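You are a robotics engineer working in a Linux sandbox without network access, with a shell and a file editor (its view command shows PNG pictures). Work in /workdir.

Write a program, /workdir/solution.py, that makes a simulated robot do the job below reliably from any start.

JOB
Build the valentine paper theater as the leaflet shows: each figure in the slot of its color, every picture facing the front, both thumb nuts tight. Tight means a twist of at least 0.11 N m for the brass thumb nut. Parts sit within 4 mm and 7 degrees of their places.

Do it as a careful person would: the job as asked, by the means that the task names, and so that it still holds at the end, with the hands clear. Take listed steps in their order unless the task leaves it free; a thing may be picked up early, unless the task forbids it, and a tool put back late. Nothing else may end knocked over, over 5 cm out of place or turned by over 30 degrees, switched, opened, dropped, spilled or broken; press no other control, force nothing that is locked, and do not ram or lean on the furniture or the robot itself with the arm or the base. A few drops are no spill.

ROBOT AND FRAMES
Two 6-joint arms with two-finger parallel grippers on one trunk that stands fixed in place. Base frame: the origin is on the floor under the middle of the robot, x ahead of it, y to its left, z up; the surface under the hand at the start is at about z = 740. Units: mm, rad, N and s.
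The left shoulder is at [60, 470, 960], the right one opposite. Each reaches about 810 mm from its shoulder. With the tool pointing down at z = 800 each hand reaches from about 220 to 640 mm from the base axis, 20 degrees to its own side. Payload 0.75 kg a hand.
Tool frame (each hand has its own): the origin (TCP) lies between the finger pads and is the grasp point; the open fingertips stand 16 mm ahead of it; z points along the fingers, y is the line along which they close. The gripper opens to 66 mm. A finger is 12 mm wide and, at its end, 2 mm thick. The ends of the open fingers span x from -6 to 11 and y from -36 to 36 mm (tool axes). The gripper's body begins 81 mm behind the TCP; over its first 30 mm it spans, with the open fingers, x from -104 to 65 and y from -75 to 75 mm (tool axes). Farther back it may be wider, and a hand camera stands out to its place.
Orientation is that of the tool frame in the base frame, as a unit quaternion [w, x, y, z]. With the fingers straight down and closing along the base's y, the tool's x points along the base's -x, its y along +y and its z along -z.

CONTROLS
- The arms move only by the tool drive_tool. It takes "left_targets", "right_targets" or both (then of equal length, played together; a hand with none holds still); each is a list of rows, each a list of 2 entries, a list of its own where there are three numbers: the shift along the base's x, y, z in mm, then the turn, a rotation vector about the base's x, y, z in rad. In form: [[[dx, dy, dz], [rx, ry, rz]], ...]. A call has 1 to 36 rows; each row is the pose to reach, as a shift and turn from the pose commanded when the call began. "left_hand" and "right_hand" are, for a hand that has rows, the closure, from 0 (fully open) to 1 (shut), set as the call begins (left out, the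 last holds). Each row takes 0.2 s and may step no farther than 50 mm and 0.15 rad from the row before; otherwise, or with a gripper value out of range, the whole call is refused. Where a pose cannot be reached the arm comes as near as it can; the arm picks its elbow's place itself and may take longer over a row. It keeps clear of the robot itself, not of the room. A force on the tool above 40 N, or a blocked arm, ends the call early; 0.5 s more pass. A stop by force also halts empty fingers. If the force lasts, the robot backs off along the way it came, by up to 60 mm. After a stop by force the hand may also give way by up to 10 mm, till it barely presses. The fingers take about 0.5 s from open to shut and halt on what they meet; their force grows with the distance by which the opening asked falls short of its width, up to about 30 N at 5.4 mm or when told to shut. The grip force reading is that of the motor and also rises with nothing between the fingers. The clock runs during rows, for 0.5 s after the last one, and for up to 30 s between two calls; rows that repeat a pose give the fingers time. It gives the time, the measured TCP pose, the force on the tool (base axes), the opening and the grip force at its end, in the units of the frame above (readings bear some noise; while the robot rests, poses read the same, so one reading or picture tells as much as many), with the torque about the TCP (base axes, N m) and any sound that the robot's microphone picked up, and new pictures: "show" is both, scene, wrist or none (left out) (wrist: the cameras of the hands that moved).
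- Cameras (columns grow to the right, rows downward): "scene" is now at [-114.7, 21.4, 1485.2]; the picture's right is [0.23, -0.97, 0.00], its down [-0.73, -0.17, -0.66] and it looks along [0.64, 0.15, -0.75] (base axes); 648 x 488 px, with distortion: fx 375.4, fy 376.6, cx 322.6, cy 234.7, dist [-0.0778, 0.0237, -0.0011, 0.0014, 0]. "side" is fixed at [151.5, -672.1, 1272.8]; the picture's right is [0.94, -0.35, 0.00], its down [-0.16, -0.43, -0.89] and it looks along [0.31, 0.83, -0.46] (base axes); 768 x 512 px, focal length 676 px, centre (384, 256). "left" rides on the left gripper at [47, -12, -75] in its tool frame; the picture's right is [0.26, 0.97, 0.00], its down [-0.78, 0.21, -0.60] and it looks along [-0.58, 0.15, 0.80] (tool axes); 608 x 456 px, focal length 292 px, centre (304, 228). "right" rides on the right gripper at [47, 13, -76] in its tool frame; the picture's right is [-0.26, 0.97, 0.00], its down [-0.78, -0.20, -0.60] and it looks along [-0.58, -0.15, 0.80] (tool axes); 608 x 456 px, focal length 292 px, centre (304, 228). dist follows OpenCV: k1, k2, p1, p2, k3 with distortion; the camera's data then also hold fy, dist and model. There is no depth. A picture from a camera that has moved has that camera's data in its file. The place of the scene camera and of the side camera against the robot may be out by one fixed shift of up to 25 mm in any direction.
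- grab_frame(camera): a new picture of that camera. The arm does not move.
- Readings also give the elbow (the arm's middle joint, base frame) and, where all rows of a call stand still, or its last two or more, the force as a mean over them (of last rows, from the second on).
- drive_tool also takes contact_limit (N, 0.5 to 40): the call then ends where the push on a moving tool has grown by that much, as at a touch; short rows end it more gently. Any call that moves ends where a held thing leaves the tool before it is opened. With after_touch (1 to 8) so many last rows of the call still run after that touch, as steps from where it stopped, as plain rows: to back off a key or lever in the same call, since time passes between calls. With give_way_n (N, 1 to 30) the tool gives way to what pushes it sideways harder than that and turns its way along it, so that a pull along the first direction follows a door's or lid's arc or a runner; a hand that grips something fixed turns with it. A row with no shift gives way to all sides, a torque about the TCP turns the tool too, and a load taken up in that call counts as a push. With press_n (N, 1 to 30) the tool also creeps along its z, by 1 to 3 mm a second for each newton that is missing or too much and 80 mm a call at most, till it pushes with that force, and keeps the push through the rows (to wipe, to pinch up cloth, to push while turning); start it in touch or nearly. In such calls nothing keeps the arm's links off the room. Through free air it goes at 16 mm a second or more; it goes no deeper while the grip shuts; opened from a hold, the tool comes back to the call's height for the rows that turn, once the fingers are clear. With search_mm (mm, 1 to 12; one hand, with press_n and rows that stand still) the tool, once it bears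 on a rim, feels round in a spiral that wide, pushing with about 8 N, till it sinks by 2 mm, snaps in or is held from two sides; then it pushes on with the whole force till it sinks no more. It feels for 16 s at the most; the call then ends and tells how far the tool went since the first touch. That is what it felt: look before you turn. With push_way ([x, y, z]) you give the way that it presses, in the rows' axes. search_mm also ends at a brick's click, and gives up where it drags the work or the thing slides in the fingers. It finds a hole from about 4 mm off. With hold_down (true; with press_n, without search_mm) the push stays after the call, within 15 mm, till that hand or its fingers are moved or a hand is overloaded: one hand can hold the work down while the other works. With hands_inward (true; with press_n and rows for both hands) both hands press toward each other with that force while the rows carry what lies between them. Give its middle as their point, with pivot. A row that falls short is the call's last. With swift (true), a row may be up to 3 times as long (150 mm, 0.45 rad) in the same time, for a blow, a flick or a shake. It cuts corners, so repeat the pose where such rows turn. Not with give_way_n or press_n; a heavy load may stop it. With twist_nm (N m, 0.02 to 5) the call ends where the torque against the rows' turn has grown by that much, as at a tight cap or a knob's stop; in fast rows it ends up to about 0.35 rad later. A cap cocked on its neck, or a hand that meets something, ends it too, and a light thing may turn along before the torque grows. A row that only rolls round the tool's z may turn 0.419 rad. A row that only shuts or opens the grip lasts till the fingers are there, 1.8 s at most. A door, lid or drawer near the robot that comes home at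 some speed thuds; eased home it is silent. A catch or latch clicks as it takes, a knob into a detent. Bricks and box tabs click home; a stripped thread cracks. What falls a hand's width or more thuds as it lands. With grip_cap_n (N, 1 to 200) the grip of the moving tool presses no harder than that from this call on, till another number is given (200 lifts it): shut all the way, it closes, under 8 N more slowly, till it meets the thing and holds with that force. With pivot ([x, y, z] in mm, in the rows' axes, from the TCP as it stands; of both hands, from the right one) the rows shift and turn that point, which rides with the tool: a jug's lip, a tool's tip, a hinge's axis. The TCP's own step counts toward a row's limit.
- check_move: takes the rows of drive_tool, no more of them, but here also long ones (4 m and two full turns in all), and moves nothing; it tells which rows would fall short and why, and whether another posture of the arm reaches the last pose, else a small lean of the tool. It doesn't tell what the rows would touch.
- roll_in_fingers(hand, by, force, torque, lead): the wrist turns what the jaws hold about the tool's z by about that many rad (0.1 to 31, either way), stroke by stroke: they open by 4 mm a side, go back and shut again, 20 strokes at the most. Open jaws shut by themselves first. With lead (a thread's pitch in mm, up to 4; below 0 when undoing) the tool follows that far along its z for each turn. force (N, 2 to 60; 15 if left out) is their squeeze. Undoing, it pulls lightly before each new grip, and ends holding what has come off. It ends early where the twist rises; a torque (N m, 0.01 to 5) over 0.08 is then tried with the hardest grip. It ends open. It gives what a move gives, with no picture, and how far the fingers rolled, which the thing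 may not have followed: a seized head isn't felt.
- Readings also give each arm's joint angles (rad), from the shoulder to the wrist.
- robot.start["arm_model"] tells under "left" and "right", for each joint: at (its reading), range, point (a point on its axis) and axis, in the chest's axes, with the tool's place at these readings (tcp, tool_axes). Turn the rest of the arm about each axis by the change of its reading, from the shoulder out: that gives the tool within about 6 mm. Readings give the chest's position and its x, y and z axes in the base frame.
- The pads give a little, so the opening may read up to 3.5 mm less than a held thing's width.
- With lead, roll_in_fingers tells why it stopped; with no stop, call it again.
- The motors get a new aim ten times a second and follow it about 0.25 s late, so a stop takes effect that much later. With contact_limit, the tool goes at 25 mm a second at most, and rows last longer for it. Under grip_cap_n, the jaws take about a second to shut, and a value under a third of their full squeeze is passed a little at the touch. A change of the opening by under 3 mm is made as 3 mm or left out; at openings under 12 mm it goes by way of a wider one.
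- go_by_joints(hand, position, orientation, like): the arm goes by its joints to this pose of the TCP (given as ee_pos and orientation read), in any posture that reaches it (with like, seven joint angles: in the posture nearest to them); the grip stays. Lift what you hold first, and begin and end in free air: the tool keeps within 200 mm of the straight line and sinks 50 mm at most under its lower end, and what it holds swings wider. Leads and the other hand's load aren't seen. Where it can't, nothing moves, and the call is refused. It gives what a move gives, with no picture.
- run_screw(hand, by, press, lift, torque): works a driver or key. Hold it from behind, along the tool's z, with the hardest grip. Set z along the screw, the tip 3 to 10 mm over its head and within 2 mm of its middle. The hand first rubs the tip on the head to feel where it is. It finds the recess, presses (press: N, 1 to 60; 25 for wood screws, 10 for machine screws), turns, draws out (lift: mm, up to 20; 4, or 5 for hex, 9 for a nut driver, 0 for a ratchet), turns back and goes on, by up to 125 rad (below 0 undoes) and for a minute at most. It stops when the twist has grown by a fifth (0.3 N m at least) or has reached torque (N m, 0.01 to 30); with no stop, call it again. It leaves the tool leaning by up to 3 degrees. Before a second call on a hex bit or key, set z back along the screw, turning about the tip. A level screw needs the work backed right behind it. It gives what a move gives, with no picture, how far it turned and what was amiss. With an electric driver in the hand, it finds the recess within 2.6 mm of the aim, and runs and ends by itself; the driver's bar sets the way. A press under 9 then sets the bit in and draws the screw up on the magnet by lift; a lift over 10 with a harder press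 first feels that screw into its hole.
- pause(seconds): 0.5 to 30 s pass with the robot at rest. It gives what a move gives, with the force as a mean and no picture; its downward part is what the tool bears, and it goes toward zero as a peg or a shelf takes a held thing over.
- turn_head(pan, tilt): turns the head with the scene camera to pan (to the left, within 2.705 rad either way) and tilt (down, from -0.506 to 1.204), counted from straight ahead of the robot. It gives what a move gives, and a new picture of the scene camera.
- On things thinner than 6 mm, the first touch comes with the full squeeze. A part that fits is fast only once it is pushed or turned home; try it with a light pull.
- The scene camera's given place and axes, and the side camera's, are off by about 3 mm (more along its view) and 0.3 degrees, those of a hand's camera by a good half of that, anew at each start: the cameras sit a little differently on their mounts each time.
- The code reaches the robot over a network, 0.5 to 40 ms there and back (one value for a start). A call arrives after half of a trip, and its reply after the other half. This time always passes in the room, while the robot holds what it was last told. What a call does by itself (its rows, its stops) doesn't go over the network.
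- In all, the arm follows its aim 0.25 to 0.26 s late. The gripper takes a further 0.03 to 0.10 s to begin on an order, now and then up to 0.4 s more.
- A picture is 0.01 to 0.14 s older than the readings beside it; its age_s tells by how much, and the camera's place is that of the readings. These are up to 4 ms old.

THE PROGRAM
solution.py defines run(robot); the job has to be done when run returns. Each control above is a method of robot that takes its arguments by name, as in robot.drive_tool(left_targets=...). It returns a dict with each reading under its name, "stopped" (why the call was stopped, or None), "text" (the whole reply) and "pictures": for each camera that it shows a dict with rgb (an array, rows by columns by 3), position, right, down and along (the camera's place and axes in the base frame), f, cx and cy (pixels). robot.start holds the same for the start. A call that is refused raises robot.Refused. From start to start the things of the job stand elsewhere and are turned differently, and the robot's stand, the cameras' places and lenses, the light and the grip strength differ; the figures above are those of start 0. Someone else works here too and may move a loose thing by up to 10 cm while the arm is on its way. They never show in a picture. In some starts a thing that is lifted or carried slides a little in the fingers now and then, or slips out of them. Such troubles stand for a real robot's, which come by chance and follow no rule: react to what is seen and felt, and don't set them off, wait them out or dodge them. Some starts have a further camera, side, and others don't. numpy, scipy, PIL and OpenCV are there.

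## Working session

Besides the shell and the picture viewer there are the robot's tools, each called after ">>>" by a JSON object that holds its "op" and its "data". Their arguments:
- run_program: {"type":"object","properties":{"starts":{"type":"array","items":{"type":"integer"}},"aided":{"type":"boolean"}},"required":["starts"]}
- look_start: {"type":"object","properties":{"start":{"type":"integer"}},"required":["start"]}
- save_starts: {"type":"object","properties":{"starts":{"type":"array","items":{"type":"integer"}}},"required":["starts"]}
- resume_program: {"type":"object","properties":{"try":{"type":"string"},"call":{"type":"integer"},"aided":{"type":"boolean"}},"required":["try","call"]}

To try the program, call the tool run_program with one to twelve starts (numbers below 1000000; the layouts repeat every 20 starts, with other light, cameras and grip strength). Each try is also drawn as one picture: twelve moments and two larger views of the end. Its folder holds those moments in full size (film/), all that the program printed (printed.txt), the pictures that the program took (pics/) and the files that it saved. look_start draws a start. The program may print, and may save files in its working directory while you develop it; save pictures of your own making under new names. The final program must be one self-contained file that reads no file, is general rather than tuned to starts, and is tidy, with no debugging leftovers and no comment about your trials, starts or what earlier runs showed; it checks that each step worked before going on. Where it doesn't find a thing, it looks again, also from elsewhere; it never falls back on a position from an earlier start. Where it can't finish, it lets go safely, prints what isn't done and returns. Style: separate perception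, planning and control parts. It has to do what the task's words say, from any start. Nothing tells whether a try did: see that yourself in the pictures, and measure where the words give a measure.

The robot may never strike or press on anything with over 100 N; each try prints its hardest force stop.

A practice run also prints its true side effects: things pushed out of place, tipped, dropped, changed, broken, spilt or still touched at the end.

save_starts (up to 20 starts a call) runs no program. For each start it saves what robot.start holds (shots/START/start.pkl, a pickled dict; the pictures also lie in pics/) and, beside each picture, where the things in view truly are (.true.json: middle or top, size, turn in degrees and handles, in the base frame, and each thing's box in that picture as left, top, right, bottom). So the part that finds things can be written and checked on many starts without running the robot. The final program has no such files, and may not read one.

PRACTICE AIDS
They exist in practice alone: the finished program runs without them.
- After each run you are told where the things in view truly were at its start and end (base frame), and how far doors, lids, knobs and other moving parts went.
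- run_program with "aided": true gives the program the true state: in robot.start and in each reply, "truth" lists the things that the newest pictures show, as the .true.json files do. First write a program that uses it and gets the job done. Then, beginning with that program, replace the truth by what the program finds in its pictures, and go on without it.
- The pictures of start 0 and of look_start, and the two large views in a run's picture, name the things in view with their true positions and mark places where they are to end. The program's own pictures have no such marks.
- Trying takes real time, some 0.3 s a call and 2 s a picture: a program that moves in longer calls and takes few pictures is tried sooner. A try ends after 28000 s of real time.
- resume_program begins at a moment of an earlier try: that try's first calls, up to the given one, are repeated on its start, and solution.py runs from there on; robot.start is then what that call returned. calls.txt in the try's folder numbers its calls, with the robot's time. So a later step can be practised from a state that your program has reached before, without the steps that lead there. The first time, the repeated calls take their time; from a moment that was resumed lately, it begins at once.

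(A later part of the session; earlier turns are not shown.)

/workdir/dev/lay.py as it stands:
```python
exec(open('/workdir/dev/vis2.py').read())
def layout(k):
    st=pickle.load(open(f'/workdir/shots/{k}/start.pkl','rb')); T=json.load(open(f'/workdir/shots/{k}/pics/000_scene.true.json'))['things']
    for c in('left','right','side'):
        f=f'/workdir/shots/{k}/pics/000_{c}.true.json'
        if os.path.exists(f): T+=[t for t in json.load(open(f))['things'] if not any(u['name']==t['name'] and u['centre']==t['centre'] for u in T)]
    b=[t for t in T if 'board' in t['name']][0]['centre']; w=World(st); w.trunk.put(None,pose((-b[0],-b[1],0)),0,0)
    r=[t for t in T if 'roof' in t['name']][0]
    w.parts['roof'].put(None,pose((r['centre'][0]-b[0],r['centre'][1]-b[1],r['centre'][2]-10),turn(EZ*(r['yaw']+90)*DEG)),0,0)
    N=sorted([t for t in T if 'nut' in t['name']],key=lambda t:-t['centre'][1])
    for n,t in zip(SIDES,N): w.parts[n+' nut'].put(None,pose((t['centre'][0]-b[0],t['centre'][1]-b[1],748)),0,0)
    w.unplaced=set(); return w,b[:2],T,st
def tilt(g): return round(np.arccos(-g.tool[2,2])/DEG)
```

```bash
cd /workdir; cat src/a_math.py src/b_shape.py src/f_arm.py; cat src/h_plan.py
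```

```text
from collections import namedtuple
from contextlib import suppress
from itertools import islice, product

import cv2
import numpy as np
from scipy.sparse.csgraph import dijkstra
from scipy.spatial import cKDTree
from scipy.spatial.transform import Rotation


# ============================================================================
# Poses: 4 x 4 matrices, lengths in mm
# ============================================================================

EX, EY, EZ = np.eye(3)
DEG = np.pi / 180


def crossing(vector):
    x, y, z = vector
    return np.array([[0.0, -z, y], [z, 0.0, -x], [-y, x, 0.0]])


def turn(vector):
    angle = np.sqrt(np.dot(vector, vector)) + 1e-15
    across = crossing(vector) / angle
    return np.eye(3) + np.sin(angle) * across + (1 - np.cos(angle)) * across @ across


def turn_vector(matrix):
    return Rotation.from_matrix(matrix[:3, :3]).as_rotvec()


def pose(position=(0, 0, 0), rotation=None):
    result = np.eye(4)
    result[:3, 3] = position
    if rotation is not None:
        result[:3, :3] = rotation
    return result


def inverse(frame):
    return pose(-frame[:3, :3].T @ frame[:3, 3], frame[:3, :3].T)


def apply(frame, points):
    return np.asarray(points, float) @ frame[:3, :3].T + frame[:3, 3]


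def step(six):
    """The pose for a shift (first three) and a rotation vector (last three)."""
    return pose(six[:3], turn(six[3:]))


def as_six(frame):
    return np.r_[frame[:3, 3], turn_vector(frame)]


def adjoint(frame):
    """Takes a small step given in `frame` to the same motion given outside it."""
    rotation = frame[:3, :3]
    return np.block([[rotation, crossing(frame[:3, 3]) @ rotation], [np.zeros((3, 3)), rotation]])


def shifted(frame, shift):
    return pose(shift) @ frame


def turned(frame, vector, about=None):
    about = frame[:3, 3] if about is None else np.asarray(about, float)
    return pose(about, turn(vector)) @ pose(-about) @ frame


def between(start, end, part):
    return pose(start[:3, 3] + part * (end[:3, 3] - start[:3, 3]),
                turn(part * turn_vector(end @ inverse(start))) @ start[:3, :3])


def apart(one, other):
    """The distance and the angle between two poses."""
    return np.linalg.norm(one[:3, 3] - other[:3, 3]), np.linalg.norm(turn_vector(inverse(one) @ other))


def distance(one, other, radius=100):
    """About how far a point this far out moves from one pose to the other."""
    return np.dot(apart(one, other), (1, radius))


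def along(way, spacing=12):
    """Poses spaced evenly along the straight lines between these."""
    return way[:1] + [between(start, end, part) for start, end in zip(way, way[1:])
                      for part in np.linspace(0, 1, int(distance(start, end) / spacing) + 2)[1:]]


def unit(vector):
    return np.asarray(vector, float) / (np.linalg.norm(vector, axis=-1, keepdims=True) + 1e-12)


def heading(frame):
    return np.arctan2(frame[1, 0], frame[0, 0])


# ============================================================================
# Shapes: flat coloured faces with sample points along their outlines
# ============================================================================

class Shape:
    SPACING = 1.5

    def __init__(self, shiny=False):
        self.shiny = shiny
        self.faces = []
        self.samples = []
        self.boxes = []

    def face(self, corners, colour, layer=0, edges=True):
        """Add a face, its corners counter-clockwise from outside. Higher layers are painted on top."""
        corners = np.asarray(corners, float)
        following = np.roll(corners, -1, 0)
        normal = unit(np.cross(corners, following).sum(0))
        for k, (a, b) in enumerate(zip(corners, following)):
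            length = np.linalg.norm(b - a)
            if length < 0.5 or not (edges[k] if isinstance(edges, list) else edges):
                continue
            count = max(1, int(length / self.SPACING))
            points = a + (np.arange(count)[:, None] + 0.5) / count * (b - a)
            rest = np.r_[np.cross(normal, (b - a) / length), (b - a) / length, len(self.faces)]
            self.samples.append(np.c_[points, np.tile(rest, (count, 1))])
        self.faces.append((corners, normal, np.array(colour, float), layer))
        return self

    def prism(self, outline, axis, low, high, sides, low_colour=None, high_colour=None, smooth=False):
        """Add an outline, given in the two axes that follow `axis`, drawn out from low to high."""
        outline = counter_clockwise(outline)
        lower, upper = lift(outline, axis, low), lift(outline, axis, high)
        self.face(upper, sides if high_colour is None else high_colour)
        self.face(lower[::-1], sides if low_colour is None else low_colour)
        for k in range(len(outline)):
            n = (k + 1) % len(outline)
            self.face([lower[k], lower[n], upper[n], upper[k]], sides, edges=[True, not smooth] * 2)
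        self.boxes.append((lower.min(0), upper.max(0)))
        return self

    def box(self, centre, size, low, high, sides, top=None):
        return self.prism(rectangle(centre, size), 2, low, high, sides, None, top)

    def paint(self, outline, level, colour, layer=1, axis=2, facing=1):
        return self.face(lift(counter_clockwise(outline)[::facing], axis, level), colour, layer)

    def finish(self, sharp=None):
        """`sharp` tells which outline points are known well enough to be fitted."""
        self.samples = np.concatenate(self.samples + [np.zeros((0, 10))])
        if sharp is not None:
            self.samples = self.samples[sharp(self.samples[:, :3])]
        self.corners = np.concatenate([face[0] for face in self.faces])
        self.starts = np.cumsum([0] + [len(face[0]) for face in self.faces])
        self.normals = np.array([face[1] for face in self.faces])
        self.colours = np.array([face[2] for face in self.faces])
        self.boxes = np.array(self.boxes, float).reshape(-1, 2, 3)
        return self


def counter_clockwise(outline):
    outline = np.asarray(outline, float)
    following = np.roll(outline, -1, 0)
    return outline if (outline[:, 0] * following[:, 1] - outline[:, 1] * following[:, 0]).sum() > 0 else outline[::-1]


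def lift(outline, axis, level):
    return np.roll(np.c_[outline, np.full(len(outline), float(level))], axis + 1, 1)


def rectangle(centre, size):
    return np.array(centre, float) + np.array([[-1, -1], [1, -1], [1, 1], [-1, 1]]) * np.array(size) / 2


def circle(centre, diameter, count=20):
    angles = np.arange(count) * 2 * np.pi / count
    return np.array(centre, float) + diameter / 2 * np.c_[np.cos(angles), np.sin(angles)]


def arc(centre, radius, first, last):
    angles = np.linspace(first, last, 8)[:-1] * DEG
    return list(np.array(centre, float) + radius * np.c_[np.cos(angles), np.sin(angles)])


def mirrored(half):
    return list(half) + [(-y, z) for y, z in half[::-1] if y != 0]


# ============================================================================
# Perception: where an arm truly is, from its motors' readings
# ============================================================================

SIDES = {"left": 1.0, "right": -1.0}
SHOULDER, UPPER_ARM, FOREARM, HAND = np.array([60.0, 470.0, 960.0]), np.array([59.55, 0.0, 300.0]), 300.0, 199.7
JOINT_LOW, JOINT_HIGH = np.array([[-3.05, -1.81, 0.035, -3.05, -1.83, -3.05], [3.05, 1.22, 3.10, 3.05, 2.19, 3.05]])
WRIST_TO_TOOL = turn(EY * np.pi / 2)
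DOWN = np.diag([-1.0, 1.0, -1.0])


def chain(side, joints):
    """The tool's pose in the base frame, with each joint's axis and a point on it."""
    shoulder = SHOULDER * (1, side, 1)
    waist = turn(EZ * -side * joints[0])
    upper = waist @ turn(EY * joints[1])
    elbow = shoulder + upper @ UPPER_ARM
    fore = upper @ turn(EY * (joints[2] - np.pi / 2))
    wrist = elbow + fore[:, 0] * FOREARM
    rolled = fore @ turn(EX * -side * joints[3])
    hand = rolled @ turn(EY * joints[4]) @ turn(EX * -side * joints[5])
    axes = np.array([-side * EZ, waist[:, 1], waist[:, 1], -side * fore[:, 0], rolled[:, 1], -side * hand[:, 0]])
    points = np.array([shoulder, shoulder, elbow, wrist, wrist, wrist])
    return pose(wrist + hand[:, 0] * HAND, hand @ WRIST_TO_TOOL), axes, points


def joints_for(side, tool):
    """The joint angles for a tool pose in the base frame; out of reach, those of the stretched arm."""
    wrist = tool[:3, 3] - tool[:3, 2] * HAND - SHOULDER * (1, side, 1)
    upper, bend = np.linalg.norm(UPPER_ARM), np.arctan2(UPPER_ARM[0], UPPER_ARM[2])
    span = min(np.linalg.norm(wrist), upper + FOREARM - 1e-6)
    bearing = np.arctan2(wrist[1], wrist[0])
    shoulder = (np.arctan2(np.hypot(*wrist[:2]), wrist[2]) - bend
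                - np.arccos((upper ** 2 + span ** 2 - FOREARM ** 2) / (2 * upper * span)))
    elbow = np.pi + bend - np.arccos((upper ** 2 + FOREARM ** 2 - span ** 2) / (2 * upper * FOREARM))
    rest = (turn(EZ * bearing) @ turn(EY * (shoulder + elbow - np.pi / 2))).T @ tool[:3, :3] @ WRIST_TO_TOOL.T
    return np.array([-side * bearing, shoulder, elbow, -side * np.arctan2(rest[1, 0], -rest[2, 0]),
                     np.arccos(np.clip(rest[0, 0], -1, 1)), -side * np.arctan2(rest[0, 1], rest[0, 2])])


def weight_on(side, joints):
    """Roughly the torque of the arm's weight about each joint, in N m."""
    tool, axes, points = chain(side, joints)
    shoulder, _, elbow, wrist = points[:4]
    masses = [(1, 0.8, shoulder + 0.75 * (elbow - shoulder)), (2, 0.75, (elbow + wrist) / 2),
              (5, 0.8, apply(tool, (-10, 0, 70 - HAND)))]
    return sum(mass * 9.81e-3 * (np.cross(centre - points, -EZ) * axes).sum(1) * (np.arange(6) <= link)
               for link, mass, centre in masses)


def read_pose(reply, name):
    w, x, y, z = reply[name + "_orientation"]
    return pose(reply[name + "_ee_pos"], Rotation.from_quat([x, y, z, w]).as_matrix())


class Arm:
    """Each joint is off its reading by an offset, a sag under weight, some play and a rest that changes as it moves."""

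    SHIFT, OFFSET, SAG, PLAY, REST = slice(0, 3), slice(3, 9), slice(9, 15), slice(15, 21), slice(21, 27)
    JOINT_SPREAD = np.array([[20, 15, 15, 55, 35, 55], [0, 1, 2, 6, 6, 0], [1, 1, 1, 2, 2, 2]]) * 1e-3
    REST_SPREAD = np.array([1.5, 1.5, 1.5, 3, 3, 3]) * 1e-3

    def __init__(self, belief, trunk, name, start):
        self.belief, self.trunk, self.name, self.side = belief, trunk, name, SIDES[name]
        self.state = np.zeros(27)
        self.place = belief.join(self, np.r_[3, 3, 3, self.JOINT_SPREAD.ravel(), self.REST_SPREAD])
        self.joints, self.sense = np.delete(start[name + "_joint angles"], 2), np.zeros(6)
        self.read(start)
        mount = inverse(self.reading) @ given_pose(start["pictures"][name])
        self.camera = Body(belief, name + " camera", None, mount, self, 1.5, 0.2)

    def read(self, reply):
        """Take in a reply. The tool's pose gives the joint angles more finely than their own readings do."""
        reading, joints = read_pose(reply, self.name), np.delete(reply[self.name + "_joint angles"], 2)
        self.opening, self.twist = reply[self.name + "_gripper_width"], reading[:3, 2] @ reply[self.name + "_ft_torque"]
        self.force = np.array(reply[self.name + "_force"])  # dev
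        finer = joints_for(self.side, reading)
        joints = np.where(np.abs(finer - joints) < 0.02, finer, joints)
        moved = joints - self.joints
        self.sense = np.clip(self.sense + moved / 0.004, -1, 1)
        kept = np.exp(-np.abs(moved).max() / 0.5)
        rest = np.arange(self.place.start, self.place.stop)[self.REST]
        self.state[self.REST] *= kept
        self.belief.covariance[rest] *= kept
        self.belief.covariance[:, rest] *= kept
        self.belief.covariance[rest, rest] += (1 - kept ** 2) * self.REST_SPREAD ** 2
        self.reading, self.joints, self.weight = reading, joints, weight_on(self.side, joints)
        self.posed = None

    def errors(self, weight, sense):
        state = self.state
        return state[self.OFFSET] + state[self.SAG] * weight + state[self.PLAY] * sense + state[self.REST]

    @property
    def base(self):
        return self.trunk.pose @ pose(self.state[self.SHIFT])

    def true_chain(self):
        key = self.state.tobytes()
        if self.posed is None or self.posed[0] != key:
            self.posed = key, chain(self.side, self.joints + self.errors(self.weight, self.sense))
        return self.posed[1]

    @property
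    def pose(self):
        return self.base @ self.true_chain()[0]

    def motions(self):
        _, axes, points = self.true_chain()
        turns = np.c_[np.cross(points, axes), axes].T
        result = self.trunk.motions()
        own = np.c_[np.eye(6, 3), turns, turns * self.weight, turns * self.sense, turns]
        result[:, self.place] += adjoint(self.base) @ own
        return result

    def correct(self, change):
        self.state = self.state + change

    def joints_to_reach(self, tool, sense=None):
        """The readings at which the tool truly has this pose in the world."""
        true = joints_for(self.side, inverse(self.base) @ tool)
        weight = weight_on(self.side, true - self.errors(self.weight, 0))
        return true - self.errors(weight, self.sense if sense is None else sense)

    def pose_at(self, joints):
        return self.base @ chain(self.side, joints + self.errors(weight_on(self.side, joints), self.sense))[0]


# ============================================================================
# Planning: reach, room for the hand, and places to look from
# ============================================================================

REACH = 598.0


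def skin(sections, spacing):
    """Points over a solid given by rectangular sections (z, least x, most x, least y, most y)."""
    points = []
    for first, second in zip(sections, sections[1:]):
        for z, x0, x1, y0, y1 in np.linspace(first, second, int(abs(first[0] - second[0]) / spacing) + 2):
            xs, ys = (np.linspace(low, high, int((high - low) / spacing) + 2) for low, high in ((x0, x1), (y0, y1)))
            lid = z in (sections[0][0], sections[-1][0])
            points += [(x, y, z) for x in xs for y in ys if lid or x in (x0, x1) or y in (y0, y1)]
    return np.unique(points, axis=0)


TIP_SKIN = skin([(16.7, -3, 8.6, 0, 2.2), (5, -6, 11, 0, 7.5), (-15, -14, 17, 2, 17), (-24, -17, 19.7, 3, 20)], 4)
FINGER_SKIN = skin([(-24, -17, 19.7, 3, 20), (-45, -24, 26, 5, 27), (-72, -26, 26, 5, 27)], 9)
PALM_SKIN = np.r_[skin([(-72, -28, 26, -76, 76), (-100, -38, 32, -76, 76)], 11),
                  skin([(-90, -110, -70, -24, 24), (-137, -110, -70, -24, 24)], 13),
                  skin([(-100, -43, 22, -24, 24), (-140, -43, 43, -43, 43), (-225, -36, 36, -36, 36)], 18)]
CAMERA_SKIN = skin([(-70, 30, 65, 0, 25), (-98, 30, 65, 0, 25)], 9)

# The robot's own deck ends at this x and z of the base frame; it keeps these balls (x, y, z, radius) off the deck.
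DECK = (166, 814)
HAND_BALLS = np.array([(0, 36, 10, 26), (0, -36, 10, 26), (38, 0, -78, 44), (0, 45, -85, 51), (0, -45, -85, 51),
                       (-90, 0, -113, 50), (0, 0, -200, 45)])


def hand_points(arm, tool, opening):
    """Points over the hand, those of the fingertips first."""
    fingers = [(part + EY * opening / 2) * (1, side, 1) for part in (TIP_SKIN, FINGER_SKIN) for side in (1, -1)]
    return apply(tool, np.concatenate(fingers + [PALM_SKIN, CAMERA_SKIN * (1, -arm.side, 1)]))


def arm_points(arm, tool, opening):
    """Points over the hand and the forearm, in the world."""
    elbow, wrist = apply(arm.base, chain(arm.side, joints_for(arm.side, inverse(arm.base) @ tool))[2][2:4])
    across = unit(np.cross(wrist - elbow, EZ))
    upward = np.cross(across, unit(wrist - elbow))
    around = 36 * np.array([across, -across, upward, -upward])
    return np.r_[hand_points(arm, tool, opening), (np.linspace(wrist, elbow, 12)[:, None] + around).reshape(-1, 3)]


def room(points, bodies, enough):
    """The least distance from the points to the bodies, up to what is enough."""
    least = enough
    for body in bodies:
        local = apply(inverse(body.pose), points)
        boxes = body.shape.boxes
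        local = local[((local > boxes[:, 0].min(0) - least) & (local < boxes[:, 1].max(0) + least)).all(1)]
        if len(local):
            beyond = np.maximum(boxes[:, None, 0] - local, local - boxes[:, None, 1])
            least = min(least, (np.linalg.norm(np.maximum(beyond, 0), axis=2) + np.minimum(beyond.max(2), 0)).min())
    return least


def clearance(arm, tools, opening, bodies, floor=0.0):
    """How near the arm comes to the bodies, leaving out fingertips below the floor.

    Beyond the fingertips the points are so far apart that a card fits between them, so these count as nearer.
    """
    tips, rest = np.split(np.array([arm_points(arm, tool, opening) for tool in tools]), [2 * len(TIP_SKIN)], axis=1)
    return min(room(tips[tips[..., 2] > floor], bodies, 14) + 1, room(rest.reshape(-1, 3), bodies, 19) - 4.5)


def deck_spare(arm, tool):
    beyond = apply(inverse(arm.base) @ tool, HAND_BALLS[:, :3])[:, ::2] - DECK
    return (np.linalg.norm(np.maximum(beyond, 0), axis=1) - HAND_BALLS[:, 3]).min()


def wrist_spare(arm, tool):
    """How many mm the wrist could still go out."""
    return REACH - np.linalg.norm(tool[:3, 3] - tool[:3, 2] * HAND - apply(arm.base, SHOULDER * (1, arm.side, 1)))


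def spare_reach(arm, tool):
    """The same, but less near the deck and the shoulder's stop, and below zero where a joint cannot take the pose."""
    spare = min(wrist_spare(arm, tool), 1.5 * deck_spare(arm, tool))
    if spare <= 0:
        return spare
    joints = joints_for(arm.side, inverse(arm.base) @ tool) - arm.state[arm.OFFSET]
    play = np.minimum(joints - JOINT_LOW, JOINT_HIGH - joints)
    if np.delete(play, 1).min() < 0.1 or joints[4] < 0.2:
        return -100.0
    return min(spare, 350 * (play[1] - 0.04))


def leaning(bearing, tilt, roll):
    """Fingers down, rolled about the vertical, then tilted so that they point toward this bearing."""
    return turn(tilt * np.array([np.sin(bearing), -np.cos(bearing), 0])) @ turn(EZ * roll) @ DOWN


def looking_at(arm, target, bearing, tilt, how_far):
    """The tool pose, leaning this way, from which its camera has the target straight ahead."""
    tool = pose(rotation=leaning(bearing, tilt, bearing))
    return shifted(tool, target - apply(tool @ arm.camera.state, (0, 0, how_far)))


class Trouble(Exception):
    """A step that did not work."""


class NoWay(Trouble):
    """A move that was not begun, since something is in its way."""


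def load_points(part, local):
    """Points over a part that is held at this place in the tool frame."""
    boxes = [skin([(low[2], low[0], high[0], low[1], high[1]), (high[2], low[0], high[0], low[1], high[1])], 12)
             for low, high in part.shape.boxes]
    return apply(local, np.concatenate(boxes))


def within_reach(arm, tool):
    """The pose, drawn toward the shoulder as far as the arm needs."""
    inward = unit((apply(arm.base, SHOULDER * (1, arm.side, 1)) - apply(tool, (0, 0, -HAND))) * (1, 1, 0))
    for _ in range(3):
        tool = shifted(tool, inward * np.clip(-spare_reach(arm, tool), 0, 40) * (deck_spare(arm, tool) > 0))
    return tool


def route(world, arm, start, goal):
    """Two poses, over the start and over the goal, between which the arm can swing freely."""
    held = world.held_by(arm)
    bodies = [body for body in world.drawn() if body is not held]
    load, opening = (np.zeros((0, 3)), 66) if held is None else (load_points(held, held.state), arm.opening)
    other = world.other(arm)
    in_the_way = cKDTree(arm_points(other, other.pose, other.opening))
    keep_off = min(20.0, in_the_way.query(arm_points(arm, start, opening))[0].min() - 4)

    def free(tool, obstacles, gap):
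        points = np.r_[arm_points(arm, tool, opening), apply(tool, load)]
        return room(points, obstacles, 20) > 18 and in_the_way.query(points, distance_upper_bound=25)[0].min() > gap

    for level in np.arange(min(start[2, 3], goal[2, 3]), 1200, 20):
        ends = [within_reach(arm, shifted(tool, EZ * (level - tool[2, 3]))) if level > tool[2, 3] else tool
                for tool in (start, goal)]
        first, last = (arm.joints_to_reach(tool) for tool in ends)
        count = int(np.abs(last - first).max() / 0.04) + 2
        swing = (arm.pose_at(joints) for joints in np.linspace(first, last, count))
        legs = along([start, ends[0]], 20) + along([ends[1], goal], 20)
        if (all(deck_spare(arm, tool) > 18 and free(tool, bodies, keep_off) for tool in swing)
                and all(free(tool, [], keep_off / 2) for tool in legs)):
            return ends
    raise NoWay("no free way for the %s hand" % arm.name)


def viewpoints(world, arm, target, normal, busy, screen):
    """Poses, clear of the busy points, from which this arm's camera sees the target past the screen, best first."""
    in_the_way, screen = cKDTree(busy), cKDTree(screen)
    tools = [looking_at(arm, target, -arm.side * bearing * DEG, tilt * DEG, how_far)
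             for bearing in range(-15, 106, 15) for tilt in (-5, 10, 25, 40, 50)
             for how_far in (160, 190, 220, 260, 310)]

    def merit(tool):
        sight = (tool @ arm.camera.state)[:3, 3] - target
        return (0.3 + abs(unit(sight) @ normal)) / np.linalg.norm(sight)

    for tool in sorted(tools, key=merit, reverse=True):
        if spare_reach(arm, tool) > 5 and deck_spare(arm, tool) > 20:
            points = arm_points(arm, tool, 66)
            sight = np.linspace((tool @ arm.camera.state)[:3, 3], target, 60)[:-4]
            if (screen.query(sight)[0].min() > 7 and room(sight[:-10], world.drawn(), 5) > 0
                    and room(points, world.drawn(), 25) > 20 and in_the_way.query(points)[0].min() > world.arm_gap):
                yield tool
```

```bash
cd /workdir; cat dev/replay.py; cat dev/build.sh; cat dev/vis2.py | head -80; grep -n "right wall" -A40 runs/030_start1010/out.txt | sed -n 1,90p | cut -c1-220
```

```text
"""python dev/replay.py RUN [solution]: replay a run's logged replies through a solution, in the run's folder"""
import sys,os,glob,pickle,cv2,runpy,time
d=glob.glob(f'/workdir/runs/{sys.argv[1]}*')[0]; sol=sys.argv[2] if len(sys.argv)>2 else d+'/solution.py'
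L=[]; f=open(d+'/log.stream','rb')
try:
    while 1: L.append(pickle.load(f))
except EOFError: pass
for n,kw,r in L:
    for p in (r.get('pictures') or {}).values(): p['rgb']=cv2.imdecode(p['rgb'],cv2.IMREAD_UNCHANGED)
class End(BaseException): pass
class Fake:
    class Refused(Exception): pass
    def __init__(s): s.start=L[0][2]; s.k=0
    def __getattr__(s,name):
        def call(**kw):
            s.k+=1
            if s.k>=len(L): raise End('end of log')
            if L[s.k][0]!=name: raise End(f'diverged at {s.k}: {name} vs {L[s.k][0]}')
            return L[s.k][2]
        return call
os.makedirs('/workdir/tmp/replay',exist_ok=True); os.chdir('/workdir/tmp/replay')
g=runpy.run_path(sol)
t=time.time()
try: g['run'](Fake())
except End as e: print(e)
print('cpu',time.time()-t)
#!/bin/bash
cd /workdir; cat src/*.py "$@" dev/rec.py > solution.py; python3 -m py_compile solution.py && echo built
import sys,pickle,os,glob,time,json
sys.path.insert(0,'/workdir/dev')
from vis import *
exec(load_src())
np.set_printoptions(precision=2,suppress=True,linewidth=200)
QUIET=True
def say(*a):
    if not QUIET: print(*[round(float(x), 2) if isinstance(x, (float, np.floating)) else x for x in a])
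def six(p):
    d = as_six(p); return np.r_[d[:3], d[3:] / DEG].round(1)
def keep(*a): pass
def folder(run): return run if run[0]=='/' else f'/workdir/runs/{run}' if os.path.isdir(f'/workdir/runs/{run}') else glob.glob(f'/workdir/runs/{run}*')[0]
def stream(path):
    out=[]; f=open(path,'rb')
    try:
        while 1: out.append(pickle.load(f))
    except (EOFError,pickle.UnpicklingError): return out
def load_log(run):
    d=folder(run); return stream(d+'/log.stream') if os.path.exists(d+'/log.stream') else pickle.load(open(d+'/log.pkl','rb'))
def pic(L,k):
    p=dict(list(L[k][2]['pictures'].values())[0]); p['rgb']=cv2.imdecode(p['rgb'],cv2.IMREAD_UNCHANGED); return p
class Cam:
    def __init__(s,p): s.pose=p
class Run:
    def __init__(s,run,views=None):
        s.L=load_log(run); d=folder(run); s.K=dict(stream(views or d+'/views.stream')) if os.path.exists(d+'/views.stream') else pickle.load(open(d+'/views.pkl','rb'))
        st=dict(s.L[0][2]); s.w=World(st); s.B={b.name:b for b in s.w.belief.members if isinstance(b,Body)}
    def view(s,k): return View(pic(s.L,k),Cam(s.K[k]['pose']))
    def shown(s,k,scale=1,at=None,half=80,only=None,dots=True):
        """picture k with the believed outlines; at: body name or world point to crop round"""
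        v=s.view(k); P=s.K[k]['bodies']; D=[]
        for n,p in P.items(): b=s.B[n]; b.parent=None; b.state=p; D.append(b)
        E=Edges(v,Drawing(v,D),[b for b in D[1:] if only is None or b.name in only]); E.search(3)
        ag=(E.strength*np.exp(-0.5*(E.offset/0.8)**2)).sum(1)*3
        if not dots: E.pixel=E.pixel[:0]
        crop=None
        if at is not None:
            c=v.project(P[at][:3,3] if isinstance(at,str) else np.array(at,float)); c=np.clip(c,half,np.array([v.width,v.height])-half).astype(int); crop=(c[0]-half,c[1]-half,c[0]+half,c[1]+half)
        return overlay(v,E,ag,scale,crop,flip='scene' not in s.L[k][2]['pictures'])
153:264 JOB right wall right 0.05 tilt 25.0 sweep 0.0 drop 0 skew 0
154:269   approach right wall [229.     0.58] 0.73
155:271   approach right wall [214.     0.53] 0.71
156-276   closed 11.2 [ 0.1 -0.3  0.5  0.1  0.1 -0.2] [5.8 4.8 0.3]
157-277   lifted [ 0.5  -0.2  24.42] 11.2 [-0.2  0.8 -4.6]
158-280   lookout [-115.25  245.75  149.74]
159:283    WIDE right wall 0.28 0.4 [-5.6 -1.7 -1.4 -0.9 -0.8 -1.1]
160-283   measure [-5.7  0.  21.6 -0.2 -0.4 -0.6] grip [-5.9  0.3  3.1  0.   0.4  0.6] F [ 0.4 -0.3  1.3] [431.     0.68] [233.     0.41] 0.66 0.68
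161-286   measure [ 1.1  1.  20.5 -0.5  1.4 -0.6] grip [-1.8  0.5  0.4 -0.2 -0.5  0.8] F [ 2.5  2.2 -1.9] [417.     0.56] [220.     0.35] 0.67 0.68
162-287     peck [-0. -0.] [-3.91 -3.01  3.81] [-8.3 -7.5  5.2]
163-289   measure [ 0.9 -2.5 15.4 -0.1 -0.8 -0.1] grip [-0.6  0.6  0.1  0.1  1.2  0.8] F [-8.3 -7.5  5.2] [428.     0.66] [195.     0.25] 0.65 0.67
164-290     peck [-0. -0.] [-2.38 -4.84  2.67] [ 1.9  4.3 10.3]
165-291     peck [-0. -0.] [-1.81 -1.79  2.43] [ 0.8  4.4 11.2]
166-293   measure [ 1.  -1.8 13.7 -0.4 -0.6 -0. ] grip [0.1 0.7 0.8 0.5 2.6 0.7] F [ 0.8  4.4 11.2] [425.     0.67] [182.     0.31] 0.67 0.68
167-294     peck [-0. -0.] [-1.79 -2.03  1.53] [2.  3.7 9.6]
168-295     peck [-0. -0.] [-2.24 -0.44  1.52] [1.7 2.5 8.3]
169-297   measure [ 0.4 -0.5 13.  -0.6 -0.1 -0. ] grip [0.2 0.7 1.3 0.5 3.8 0.9] F [1.7 2.5 8.3] [428.     0.68] [173.     0.35] 0.65 0.69
170-298     peck [-0.3  0.3] [-0.25 -0.13  0.81] [-2.1 -2.   6.3]
171-299     peck [-0.    0.75] [-1.33 -0.71  0.79] [2.2 4.9 9.9]
172-300      lower 6.0 [-1.7  -1.18 12.77] [2.1 4.  9.1]
173-302   measure [ 0.6 -1.4 12.1 -0.5 -0.3  0.1] grip [0.4 0.7 1.9 0.8 5.2 0.9] F [2.1 4.  9.1] [419.     0.71] [182.     0.31] 0.65 0.66
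174-303     peck [-0.    0.75] [-0.97  0.87  0.05] [2.2 4.5 7. ]
175-304     peck [0.45 0.75] [1.16 1.62 0.36] [-1.1 -0.7  5.7]
176-306   measure [ 0.5  0.4 12.6 -0.8  0.2 -0.4] grip [0.3 0.7 1.5 0.8 5.5 0.9] F [-1.1 -0.7  5.7] [420.     0.67] [165.     0.36] 0.64 0.69
177-307     peck [-0.9 -0.3] [-0.89  0.39  0.18] [2.1 3.3 6.8]
178-308      lower 6.0 [-1.89 -0.84 11.96] [2.  3.8 9.2]
179-309     peck [0.3  1.05] [-0.36  1.31  0.31] [0.4 2.  6. ]
180-311   measure [ 0.1  0.8 12.3 -0.4  0.1  0.2] grip [0.2 0.7 1.7 1.  6.2 0.9] F [0.4 2.  6. ] [418.     0.66] [148.     0.36] 0.63 0.7
181-312     peck [-0.75 -0.45] [0.39 0.72 0.24] [-2.4 -2.1  5.2]
182-313     peck [-0.75 -0.6 ] [0.28 0.83 0.14] [-0.7  0.   6.6]
183-314      lower 6.0 [ 0.26  0.16 12.05] [-0.7  1.1  8.1]
184-316   measure [ 0.5 -0.8 11.8 -0.7 -0.   0.1] grip [0.4 0.7 2.  1.  6.8 1. ] F [-0.7  1.1  8.1] [424.     0.67] [159.     0.34] 0.61 0.7
185-317     peck [-1.05 -0.3 ] [-0.55 -0.46 -0.22] [1.6 3.1 8. ]
186-318     peck [1.65 0.3 ] [0.97 1.88 0.09] [3.  2.3 5.7]
187-320   measure [ 0.5  0.9 11.1 -0.6  0.6 -0.4] grip [1.1 0.7 2.7 1.1 6.7 1. ] F [3.  2.3 5.7] [413.     0.69] [163.     0.35] 0.66 0.68
188-321     peck [1.8  0.15] [ 0.4   2.24 -1.35] [1.9 4.  7.6]
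189-322      lower 6.0 [-0.07  1.02 10.55] [1.9 5.3 8.5]
190-323     peck [ 1.8 -0. ] [ 1.76  3.37 -0.73] [-0.7 -1.4  4.7]
191-325   measure [ 0.   1.7 10.8 -0.5  0.8 -0.4] grip [1.1 0.7 3.1 1.1 6.4 1.1] F [-0.7 -1.4  4.7] [392.     0.69] [159.     0.32] 0.65 0.69
192-326     peck [ 1.8 -0. ] [ 2.92  2.26 -1.09] [0.2 0.6 4.4]
193-327      lower 6.0 [ 2.43  1.49 10.8 ] [1.5 1.1 6.9]
194:327 TROUBLE the right wall does not go in
195-333    stage 0.09 [114.2 -77.5 764.   -0.    0.   -5.5]
196-333    candidate roof 0.74 1.44 [-107.4   -1.4  754.9   -0.4   -0.9    4.4]
197-333    candidate roof 0.56 0.91 [-111.2   48.6  754.3   -1.2   -0.6    4.1]
198-333    candidate roof 0.54 0.96 [-105.2  -25.9  754.6   -0.6   -0.9    4.2]
199-333    candidate left nut 0.95 1.65 [-133.5 -182.3  748.     0.     0.     0. ]
200-333    candidate left nut 0.94 1.61 [-119.5  122.8  748.     0.     0.     0. ]
201-333    candidate left nut 0.62 0.62 [-186. -298.  740.    0.    0.    0.]
202-333    candidate right nut 0.94 1.61 [-119.5  122.9  748.     0.     0.     0. ]
203-333    candidate right nut 0.62 0.62 [-186. -298.  740.    0.    0.    0.]
204-333    candidate right nut 0.59 0.84 [-152.5 -338.2  748.     0.     0.     0. ]
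205-334 TEXT ['heard: thud, thud, thud, thud']
206-335    stage 0.12 [190.5 -86.1 764.   -0.    0.  -23.5]
207-337    stage 0.13 [260.6 -88.3 764.   -0.    0.  -28.3]
208:340 TROUBLE the right wall left the fingers
209-344    stage 0.16 [263.3 -76.6 764.   -0.   -0.  -14.7]
210-344    candidate roof 0.75 1.45 [-107.1   -1.3  754.8   -0.5   -0.8    4.4]
211-344    candidate roof 0.56 0.9 [-111.9   48.4  755.     2.1   -0.5    6.9]
212-344    candidate roof 0.54 0.96 [-105.   -25.9  754.6   -0.7   -0.7    4.2]
213-344    candidate left nut 0.96 1.66 [-133.2 -182.3  748.     0.     0.     0. ]
214-344    candidate left nut 0.94 1.6 [-119.3  123.   748.     0.     0.     0. ]
215-344    candidate left nut 0.4 0.45 [ 172.5 -196.4  740.     0.     0.     0. ]
216-344    candidate right nut 0.94 1.6 [-119.3  123.   748.     0.     0.     0. ]
217-344    candidate right nut 0.44 1.09 [-133.2 -182.   748.     0.     0.     0. ]
218-344    candidate right nut 0.4 0.46 [ 172.5 -196.4  740.     0.     0.     0. ]
219-346    stage 0.14 [ 308.9 -104.2  764.    -0.    -0.    -8. ]
220-348    stage 0.22 [344.8 -48.6 764.    0.   -0.  -17.3]
221-351    stage 0.24 [392.3 -88.8 764.    0.   -0.  -14.7]
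222-353    stage 0.26 [432.5 -17.5 764.    0.   -0.  -14.3]
223-355 glance [84.    0.09] [110.     0.76] [13.    0.91] [18.    0.91]
224-356    stage 0.22 [453.9  53.7 764.    0.   -0.  -10.2]
225-356    candidate roof 0.76 1.45 [-106.8   -1.4  754.9   -0.5   -0.9    4.4]
226-356    candidate roof 0.56 0.91 [-110.9   48.6  754.6   -1.3   -0.7    4.1]
227-356    candidate roof 0.55 0.97 [-104.7  -25.9  754.7   -0.7   -0.9    4.1]
228-356    candidate left nut 0.95 1.62 [-132.6 -182.4  748.     0.     0.     0. ]
229-356    candidate left nut 0.94 1.59 [-119.1  122.9  748.     0.     0.     0. ]
230-356    candidate left nut 0.36 0.57 [ 174.4 -194.8  740.     0.     0.     0. ]
231-356    candidate right nut 0.94 1.59 [-119.1  122.9  748.     0.     0.     0. ]
232-356    candidate right nut 0.44 1.06 [-132.9 -182.1  748.     0.     0.     0. ]
233-356    candidate right nut 0.36 0.57 [ 174.4 -194.7  740.     0.     0.     0. ]
234-358    stage 0.17 [576.8  40.9 764.    0.   -0.  -43.6]
235-360    stage 0.13 [670.1  64.7 764.   -0.    0.  -30.7]
236-363    stage 0.17 [693.7  94.4 764.   -0.    0.  -33.6]
237-365    WIDE stage 0.1 0.23 [ 64.4  43.5   0.   -0.   -0.  -20.5]
238-365    stage 0.39 [774.3  -1.1 764.   -0.    0.  -84.4]
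239:366 TROUBLE the right wall is not to be seen
240-367    stage 0.25 [ 694.6   84.5  764.    -0.     0.  -110.5]
241-367    candidate roof 0.75 1.44 [-107.1   -1.2  754.8   -0.6   -0.9    4.3]
242-367    candidate roof 0.57 0.91 [-111.3   48.5  754.6   -1.1   -0.8    4.3]
```

```bash
cd /workdir; cat dev/rec.py; cat dev/e_bush.py; cat dev/ed.py; sed -n 1,200p dev/fake.py
```

```text
import pickle, time, sys
np.set_printoptions(precision=2, suppress=True, linewidth=220)
class Rec:
    def __init__(s, robot):
        s.robot = robot; s.start = robot.start; s.Refused = robot.Refused; s.count = 0; s.file = open('log.stream', 'wb'); s.add('start', {}, robot.start)
    def add(s, name, kw, r):
        r = dict(r); r['wall'] = time.time(); s.time = r.get("time", s.__dict__.get("time", 0))
        if r.get('pictures'):
            r['pictures'] = {k: {**p, 'rgb': cv2.imencode('.png', np.ascontiguousarray(p['rgb']))[1]} for k, p in r['pictures'].items()}
        pickle.dump((name, kw, r), s.file); s.file.flush(); s.count += 1
        odd = [l for l in r.get('text', '').split('\n') if l and not l.startswith(('left', 'right', 'time', 'chest', 'head', 'taken'))]
        if odd and name != 'start': say('TEXT', odd)
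    def __getattr__(s, name):
        f = getattr(s.robot, name)
        def call(**kw):
            if s.time > 3100: raise SystemError('dev time limit')
            r = f(**kw); s.add(name, kw, r); return r
        return call
OUT = open('out.txt', 'w'); KEPT = open('views.stream', 'wb')
def say(*a):
    print(REC.count - 1, *[round(float(x), 2) if isinstance(x, (float, np.floating)) else x for x in a], file=OUT, flush=True)
def six(p):
    d = as_six(p); return np.r_[d[:3], d[3:] / DEG].round(1)
def keep(view, drawn):
    pickle.dump((REC.count - 1, dict(pose=view.pose, bodies={b.name: b.pose for b in drawn})), KEPT); KEPT.flush()
plain_run = run
def run(robot):
    global REC
    REC = Rec.__new__(Rec); REC.__init__(robot); t = time.process_time(); w = time.time()
    try: globals().get('experiment', plain_run)(REC)
    except Exception:
        import traceback; traceback.print_exc(); traceback.print_exc(file=OUT); OUT.flush()
    finally: say('END cpu', time.process_time() - t, 'sim', REC.time, 'wall', time.time() - w)


def experiment(robot):
    import os
    crew = Crew(robot); P = crew.planner
    job = next(j for j in P.jobs if j.may_lie); P.jobs.remove(job); P.jobs.insert(0, job)
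    del P.jobs[1:]; others = [j for j in leaflet(crew.world) if not j.may_lie]; P.jobs += others; P.roof = next(j for j in others if j.part.name == 'roof')
    P.better_place = lambda job: None
    rng = np.random.default_rng(int(abs(robot.start['left_ee_pos'][0]) * 10 + robot.start['pictures']['scene']['rgb'].sum() % 1000))
    crew.persist(crew.survey)
    left = [int(os.environ.get('ROUNDS', 2))]; bring = Handling.bring

    def dropping(self):
        if left[0] <= 0 or REC.time > 150: return bring(self)
        left[0] -= 1; h = rng.uniform(15, 120); say('DROP from', h)
        self.hand.travel(shifted(job.stand, (rng.choice([-1, 1]) * rng.uniform(1, 9), rng.uniform(-8, 8), h)) @ inverse(self.part.state)); self.hand.open_to(66); self.world.lose(self.part)
        raise Trouble('dropped')
    Handling.bring = dropping
    look = Crew.look_for_fallen
    def limited(self, *a):
        if REC.time > 420: raise SystemError('time')
        return look(self, *a)
    Crew.look_for_fallen = limited
    Crew.TRIES = 6
    try: crew.persist(crew.do, job); print('BUSH IN')
    except Trouble: print('GAVE UP')
    except SystemError: print('TIME')
def sub(name, old, new, count=1):
    import glob
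    path=glob.glob('/workdir/src/'+name+'*.py')[0] if '/' not in name else name
    s=open(path).read(); assert s.count(old)>=1, (path, old[:80]); assert count!=1 or s.count(old)==1, ('many', path, old[:80]); open(path,'w').write(s.replace(old,new))
"""python dev/fake.py LAYOUT [events]: run solution.py on a crude stand-in robot. events: dict as text."""
import sys,os,runpy,copy
exec(open('/workdir/dev/lay.py').read())
K=int(sys.argv[1]); EV=eval(sys.argv[2]) if len(sys.argv)>2 else {}
rng=np.random.default_rng(EV.get('seed',K))
class Fake:
    class Refused(Exception): pass
    def __init__(s):
        s.w,b,T,st=layout(K%20); w=s.w; s.t=0; s.jobs={j.part:j for j in leaflet(w)}; s.lag=Lag(); s.A={}; s.warned=set(); s.calls=0
        for n,a in w.arms.items():
            a.state[3:9]=rng.normal(size=6)*np.array([15,12,12,45,30,45])*1e-3; a.state[:3]=rng.normal(size=3)*2
            s.A[n]=dict(cmd=a.reading.copy(),q=a.joints.copy(),cq=a.joints.copy(),way=np.zeros(6),open=66.,held=None,twist=0.,wind=0.)
        for p in w.parts.values(): p.shape.shiny=False
        s.cams={n:given_pose(p) for n,p in st['pictures'].items()}; s.lens={n:{k:p[k] for k in('f','cx','cy')} for n,p in st['pictures'].items()}
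        s.size={n:p['rgb'].shape for n,p in st['pictures'].items()}; s.mount={n:a.camera.state.copy() for n,a in w.arms.items()}
        for a in w.arms.values(): a.camera.state=a.camera.state@step(rng.normal(size=6)*six_spreads(1,0.15))
        s.headtrue=w.trunk.pose@shifted(s.cams['scene'],rng.normal(size=3)*10); s.engaged={}; s.thread={}; s.tight={}; s.lifts={}
        for j in list(s.jobs.values())[:eval(os.environ.get('SPAN','0,99'))[0]]: j.part.put(j.base,j.seat_on_base,0,0)
        s.start=s.reply(); s.start['pictures']={n:s.picture(n) for n in('scene','left','right')}
    def picture(s,n):
        w=s.w; drawn=w.drawn(); given=s.cams['scene'] if n=='scene' else chain(w.arms[n].side,s.A[n]['q'])[0]@s.mount[n]
        if n!='scene':
            for f,side in zip(w.fingers,(1,-1)): f.put(w.arms[n],pose((0,side*s.A[n]['open']/2,0)),0,0)
            drawn=drawn+w.fingers
        v=View(dict(rgb=np.zeros(s.size[n],np.uint8),**s.lens[n]),Cam(s.headtrue if n=='scene' else w.arms[n].camera.pose))
        v.f*=2; v.centre=v.centre*2+0.5; v.width*=2; v.height*=2
        d=Drawing(v,drawn); im=cv2.resize(d.colours.astype(np.float32)[d.face],None,fx=.5,fy=.5,interpolation=cv2.INTER_AREA)
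        im=np.clip(cv2.GaussianBlur(im,(0,0),0.6)+rng.normal(size=im.shape)*2,0,255).astype(np.uint8)
        return dict(rgb=im,position=given[:3,3],right=given[:3,0],down=given[:3,1],along=given[:3,2],**s.lens[n])
    def reply(s,text=''):
        r=dict(stopped=None,text=text,time=s.t,pictures={}); s.calls+=1
        for n,A in s.A.items():
            p=chain(SIDES[n],A['q'])[0]; x,y,z,ww=Rotation.from_matrix(p[:3,:3]).as_quat()
            r.update({n+'_ee_pos':p[:3,3].round(1),n+'_orientation':[ww,x,y,z],n+'_joint angles':np.insert(A['q'],2,0).round(3),n+'_gripper_width':A['open'],n+'_force':[0,0,0],n+'_ft_torque':np.array([0,0,A['twist']+rng.normal()*0.025])})
        return r
    def grab_frame(s,camera): return dict(pictures={camera:s.picture(camera)})
    def turn_head(s,pan,tilt): return dict(s.reply(),pictures={'scene':s.picture('scene')})
    def go_by_joints(s,hand,position,orientation,like):
        ww,x,y,z=orientation; s.row(hand,pose(position,Rotation.from_quat([x,y,z,ww]).as_matrix())); s.t+=2; return s.reply()
    def setq(s,n,q):
        a=s.w.arms[n]; s.A[n]['q']=a.joints=q; a.weight=weight_on(a.side,q); a.posed=None
    def force_pose(s,n,tool): s.setq(n,s.w.arms[n].joints_to_reach(tool))
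    def warn(s,*a):
        if a[:3] not in s.warned: s.warned.add(a[:3]); print('  FAKE call',s.calls,*a,flush=True)
    def row(s,n,cmd):
        A,w=s.A[n],s.w; a=w.arms[n]; before=a.pose; cq=joints_for(a.side,cmd)
        if np.linalg.norm(cmd[:3,3]-cmd[:3,2]*HAND-SHOULDER*(1,a.side,1))>605.5 or (cq<JOINT_LOW).any() or (cq>JOINT_HIGH).any(): s.warn('REACH',n,s.calls,cq); return False
        if np.abs(cq-A['cq']).max()>0.7: s.warn('JUMP',n,s.calls,cq-A['cq'])
        moved=np.abs(cq-A['cq']).max()>1e-6
        A['way']=np.clip(A['way']+(cq-A['cq'])/0.004,-1,1); A['cq'],A['cmd']=cq,cmd
        if moved:
            wt=weight_on(a.side,cq); jit=rng.normal(size=6)*0.0006; s.setq(n,np.clip(A['q'],cq+s.lag.of(wt,np.ones(6))+jit,cq+s.lag.of(wt,-np.ones(6))+jit))
        p=A['held']; A['twist']=0.
        if p is w.stage:
            S=a.pose@A['rel']; w.stage.state=pose((*S[:2,3],STAGE_TOP),turn(EZ*heading(S)))
            if not Planner.stands_free(Planner,w.stage.pose,[w.board]+[q for q in w.parts.values() if q.parent is None],0): s.warn('STAGE HITS','','')
        elif p is not None and p in s.thread:
            d=-heading(a.pose@inverse(before)); j=s.jobs[p]; A['twist']=0.07
            s.thread[p]-=d/2/np.pi
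            if s.thread[p]<0: A['wind']=min(A['wind']-s.thread[p]*2*np.pi*0.76,0.42); s.thread[p]=0; A['twist']+=A['wind']; s.tight[p.name]=round(A['wind'],2)
            p.state=j.seat_on_base@pose(EZ*s.thread[p])
            off=np.linalg.norm((apply(a.pose,PAD)-p.pose[:3,3])[:2])
            if off>7: s.warn('NUT OFF',n,'',off)
        elif p is not None:
            j=s.jobs[p]; like=min((pose(rotation=turn(EZ*2*np.pi*k/j.turns)) for k in range(j.turns)),key=lambda l:apart(p.pose@l,j.seat_pose())[1]); E=inverse(j.seat_pose())@p.pose@like; e=E[:3,3]
            if np.linalg.norm(e[:2])<10 and e[2]<j.depth:
                if not s.engaged.get(p) and np.abs(e[:2]).max()<(1.5 if j.turns>1 else 0.7): s.engaged[p]=True
                fix=np.r_[-e[:2],max(0,j.thread-e[2])] if s.engaged.get(p) else EZ*(j.depth-e[2])
                s.force_pose(n,shifted(a.pose,j.seat_pose()[:3,:3]@fix))
            elif e[2]>j.depth+3 or np.linalg.norm(e[:2])>10: s.engaged[p]=False
            if p.name in EV.get('slide',{}) and p.pose[2,3]>A['z0']+20: p.state=pose(PAD)@step(np.array(EV['slide'].pop(p.name))*(1,1,1,DEG,DEG,DEG))@pose(-PAD)@p.state; s.warn('SLIDE',p.name,'')
            if p.name in EV.get('drop',{}) and p.pose[2,3]>A['z0']+20:
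                s.warn('DROP',p.name,''); A['held']=None; A['open']=0.; p.put(None,eval(EV['drop'].pop(p.name)),0,0)
        for name in list(EV.get('move',{})):
            b=w.stage if name=='stage' else w.parts[name]
            if np.linalg.norm(b.pose[:3,3]-a.pose[:3,3])<EV['move'][name][3]:
                x,y,yaw,_=EV['move'].pop(name); b.state=shifted(turned(b.state,EZ*yaw*DEG),(x,y,0)); s.warn('MOVE',name,'')
        pts=arm_points(a,a.pose,A['open']); carried=A['held'] if A['held'] is not w.stage and A['held'] not in s.thread else None
        for b in w.drawn():
            if b is not A['held'] and not (A['held'] is w.stage and b.rides_on(w.stage)):
                r=room(pts,[b],1)
                if r<-1 and not (b is w.stage and A['open']<17 and r>-7): s.warn('TOUCH',n,b.name,round(r,1))
                if carried and not s.engaged.get(carried) and carried.pose[2,3]>A['z0']+16 and room(load_points(carried,carried.pose),[b],1)<-2 and apart(carried.pose,s.jobs[carried].seat_pose())[0]>s.jobs[carried].depth+3: s.warn('LOAD',carried.name,b.name)
        o=w.other(a); d=cKDTree(arm_points(o,o.pose,s.A[o.name]['open'])).query(pts,distance_upper_bound=12)[0].min()
        if d<10: s.warn('ARMS','','',d)
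        return True
    def grip(s,n,width):
        A,w=s.A[n],s.w; a=w.arms[n]; p=A['held']
        if p is not None and width>A['open']:
            A['held']=None; A['wind']=0
            if p is not w.stage and p not in s.thread:
                j=s.jobs[p]
                if s.engaged.get(p): p.put(j.base,j.seat_on_base@pose(EZ*(j.thread or EV.get('stuck',{}).pop(p.name,0))),0,0); s.thread.update({p:6.2} if j.thread else {})
                else:
                    P=p.pose
                    if p.name=='bush':
                        if P[2,3]>775 and P[2,2]>0.9:
                            P=lying(p,pose((-88,-155,748),turn(EZ*np.pi)),True,EY*33)
                        elif abs(P[2,2])>0.5:
                            back=P[2,0]>0; d=unit(P[:3,2]*(1,1,0)); P=lying(p,pose((*(apply(P,EZ*15)[:2]+d[:2]*10*np.sign(P[2,2])),748),turn(EZ*np.arctan2(d[1],d[0]))),back)
                    p.put(None,P,0,0); print('  FAKE let go',p.name,six(p.pose),'back up' if P[2,0]>0 else 'face up')
        if A['held'] is None and width<A['open']:
            line=apply(a.pose,[PAD+EY*y+(dx,0,dz) for y in np.arange(-A['open']/2,A['open']/2,0.5) for dx,dz in((0,0),(0,4),(0,7.5))])
            for p in list(w.parts.values())[::-1]+[w.stage]:
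                if room(line,[p],1)<0.3 and width<1:
                    j=s.jobs.get(p); by_stage=p is w.stage or (p.name.endswith('wall') and p.parent is w.stage and a.pose[2,3]<850)
                    A['open']=11.3 if by_stage else j.shut; A['held']=w.stage if by_stage else p; A['z0']=p.pose[2,3]; A['rel']=inverse(a.pose)@w.stage.pose
                    if not by_stage and p not in s.thread:
                        L=inverse(a.pose)@p.pose; ax=min([x*sg for x in np.eye(3) for sg in(1,-1)] if not j.thread else [turn(EZ*k*np.pi/90)[0] for k in range(180)],key=lambda x:-(L[:3,:3]@x)[1]); d=L[:3,:3]@ax
                        L=pose(PAD,turn(np.cross(d,EY)))@pose(-PAD)@L; L[1,3]=0; s.engaged[p]=p.parent is not None; p.put(a,L,0,0)
                    return
        if A['held'] is None: A['open']=width
    def drive_tool(s,**kw):
        text=''
        for n,A in s.A.items():
            if n+'_targets' not in kw: continue
            rows=kw[n+'_targets']; assert 1<=len(rows)<=36; base=A['cmd'].copy(); last=base; p=A['held']
            if p is not None and p is not s.w.stage and s.jobs[p].thread and s.engaged.get(p) and p not in s.thread and abs(rows[-1][1][2])>0.1:
                s.thread[p]=6.2; p.put(s.jobs[p].base,s.jobs[p].seat_on_base@pose(EZ*6.2),0,0)
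            if n+'_hand' in kw: s.grip(n,66*(1-kw[n+'_hand']))
            for sh,rv in rows:
                c=pose(base[:3,3]+sh,turn(np.array(rv))@base[:3,:3]); d=apart(last,c); last=c; assert d[0]<=50 and d[1]<=0.15,d
                s.t+=0.2
                if not s.row(n,c): text='out of reach'; break
        s.t+=0.5; return s.reply(text)
d=f'/workdir/tmp/fake{K}'+os.environ.get('TAG',''); os.makedirs(d,exist_ok=True); os.chdir(d)
F=Fake(); g=runpy.run_path('/workdir/solution.py'); g['run'](F)
print('layout',K,'calls',F.calls,'time',round(F.t),'not seated:',[p.name for p,j in F.jobs.items() if p.parent is not j.base or not j.sits()],F.tight,'stage',six(F.w.stage.pose),'cpu',round(time.process_time()))
import resource;print('rss',resource.getrusage(0).ru_maxrss//1024)
```

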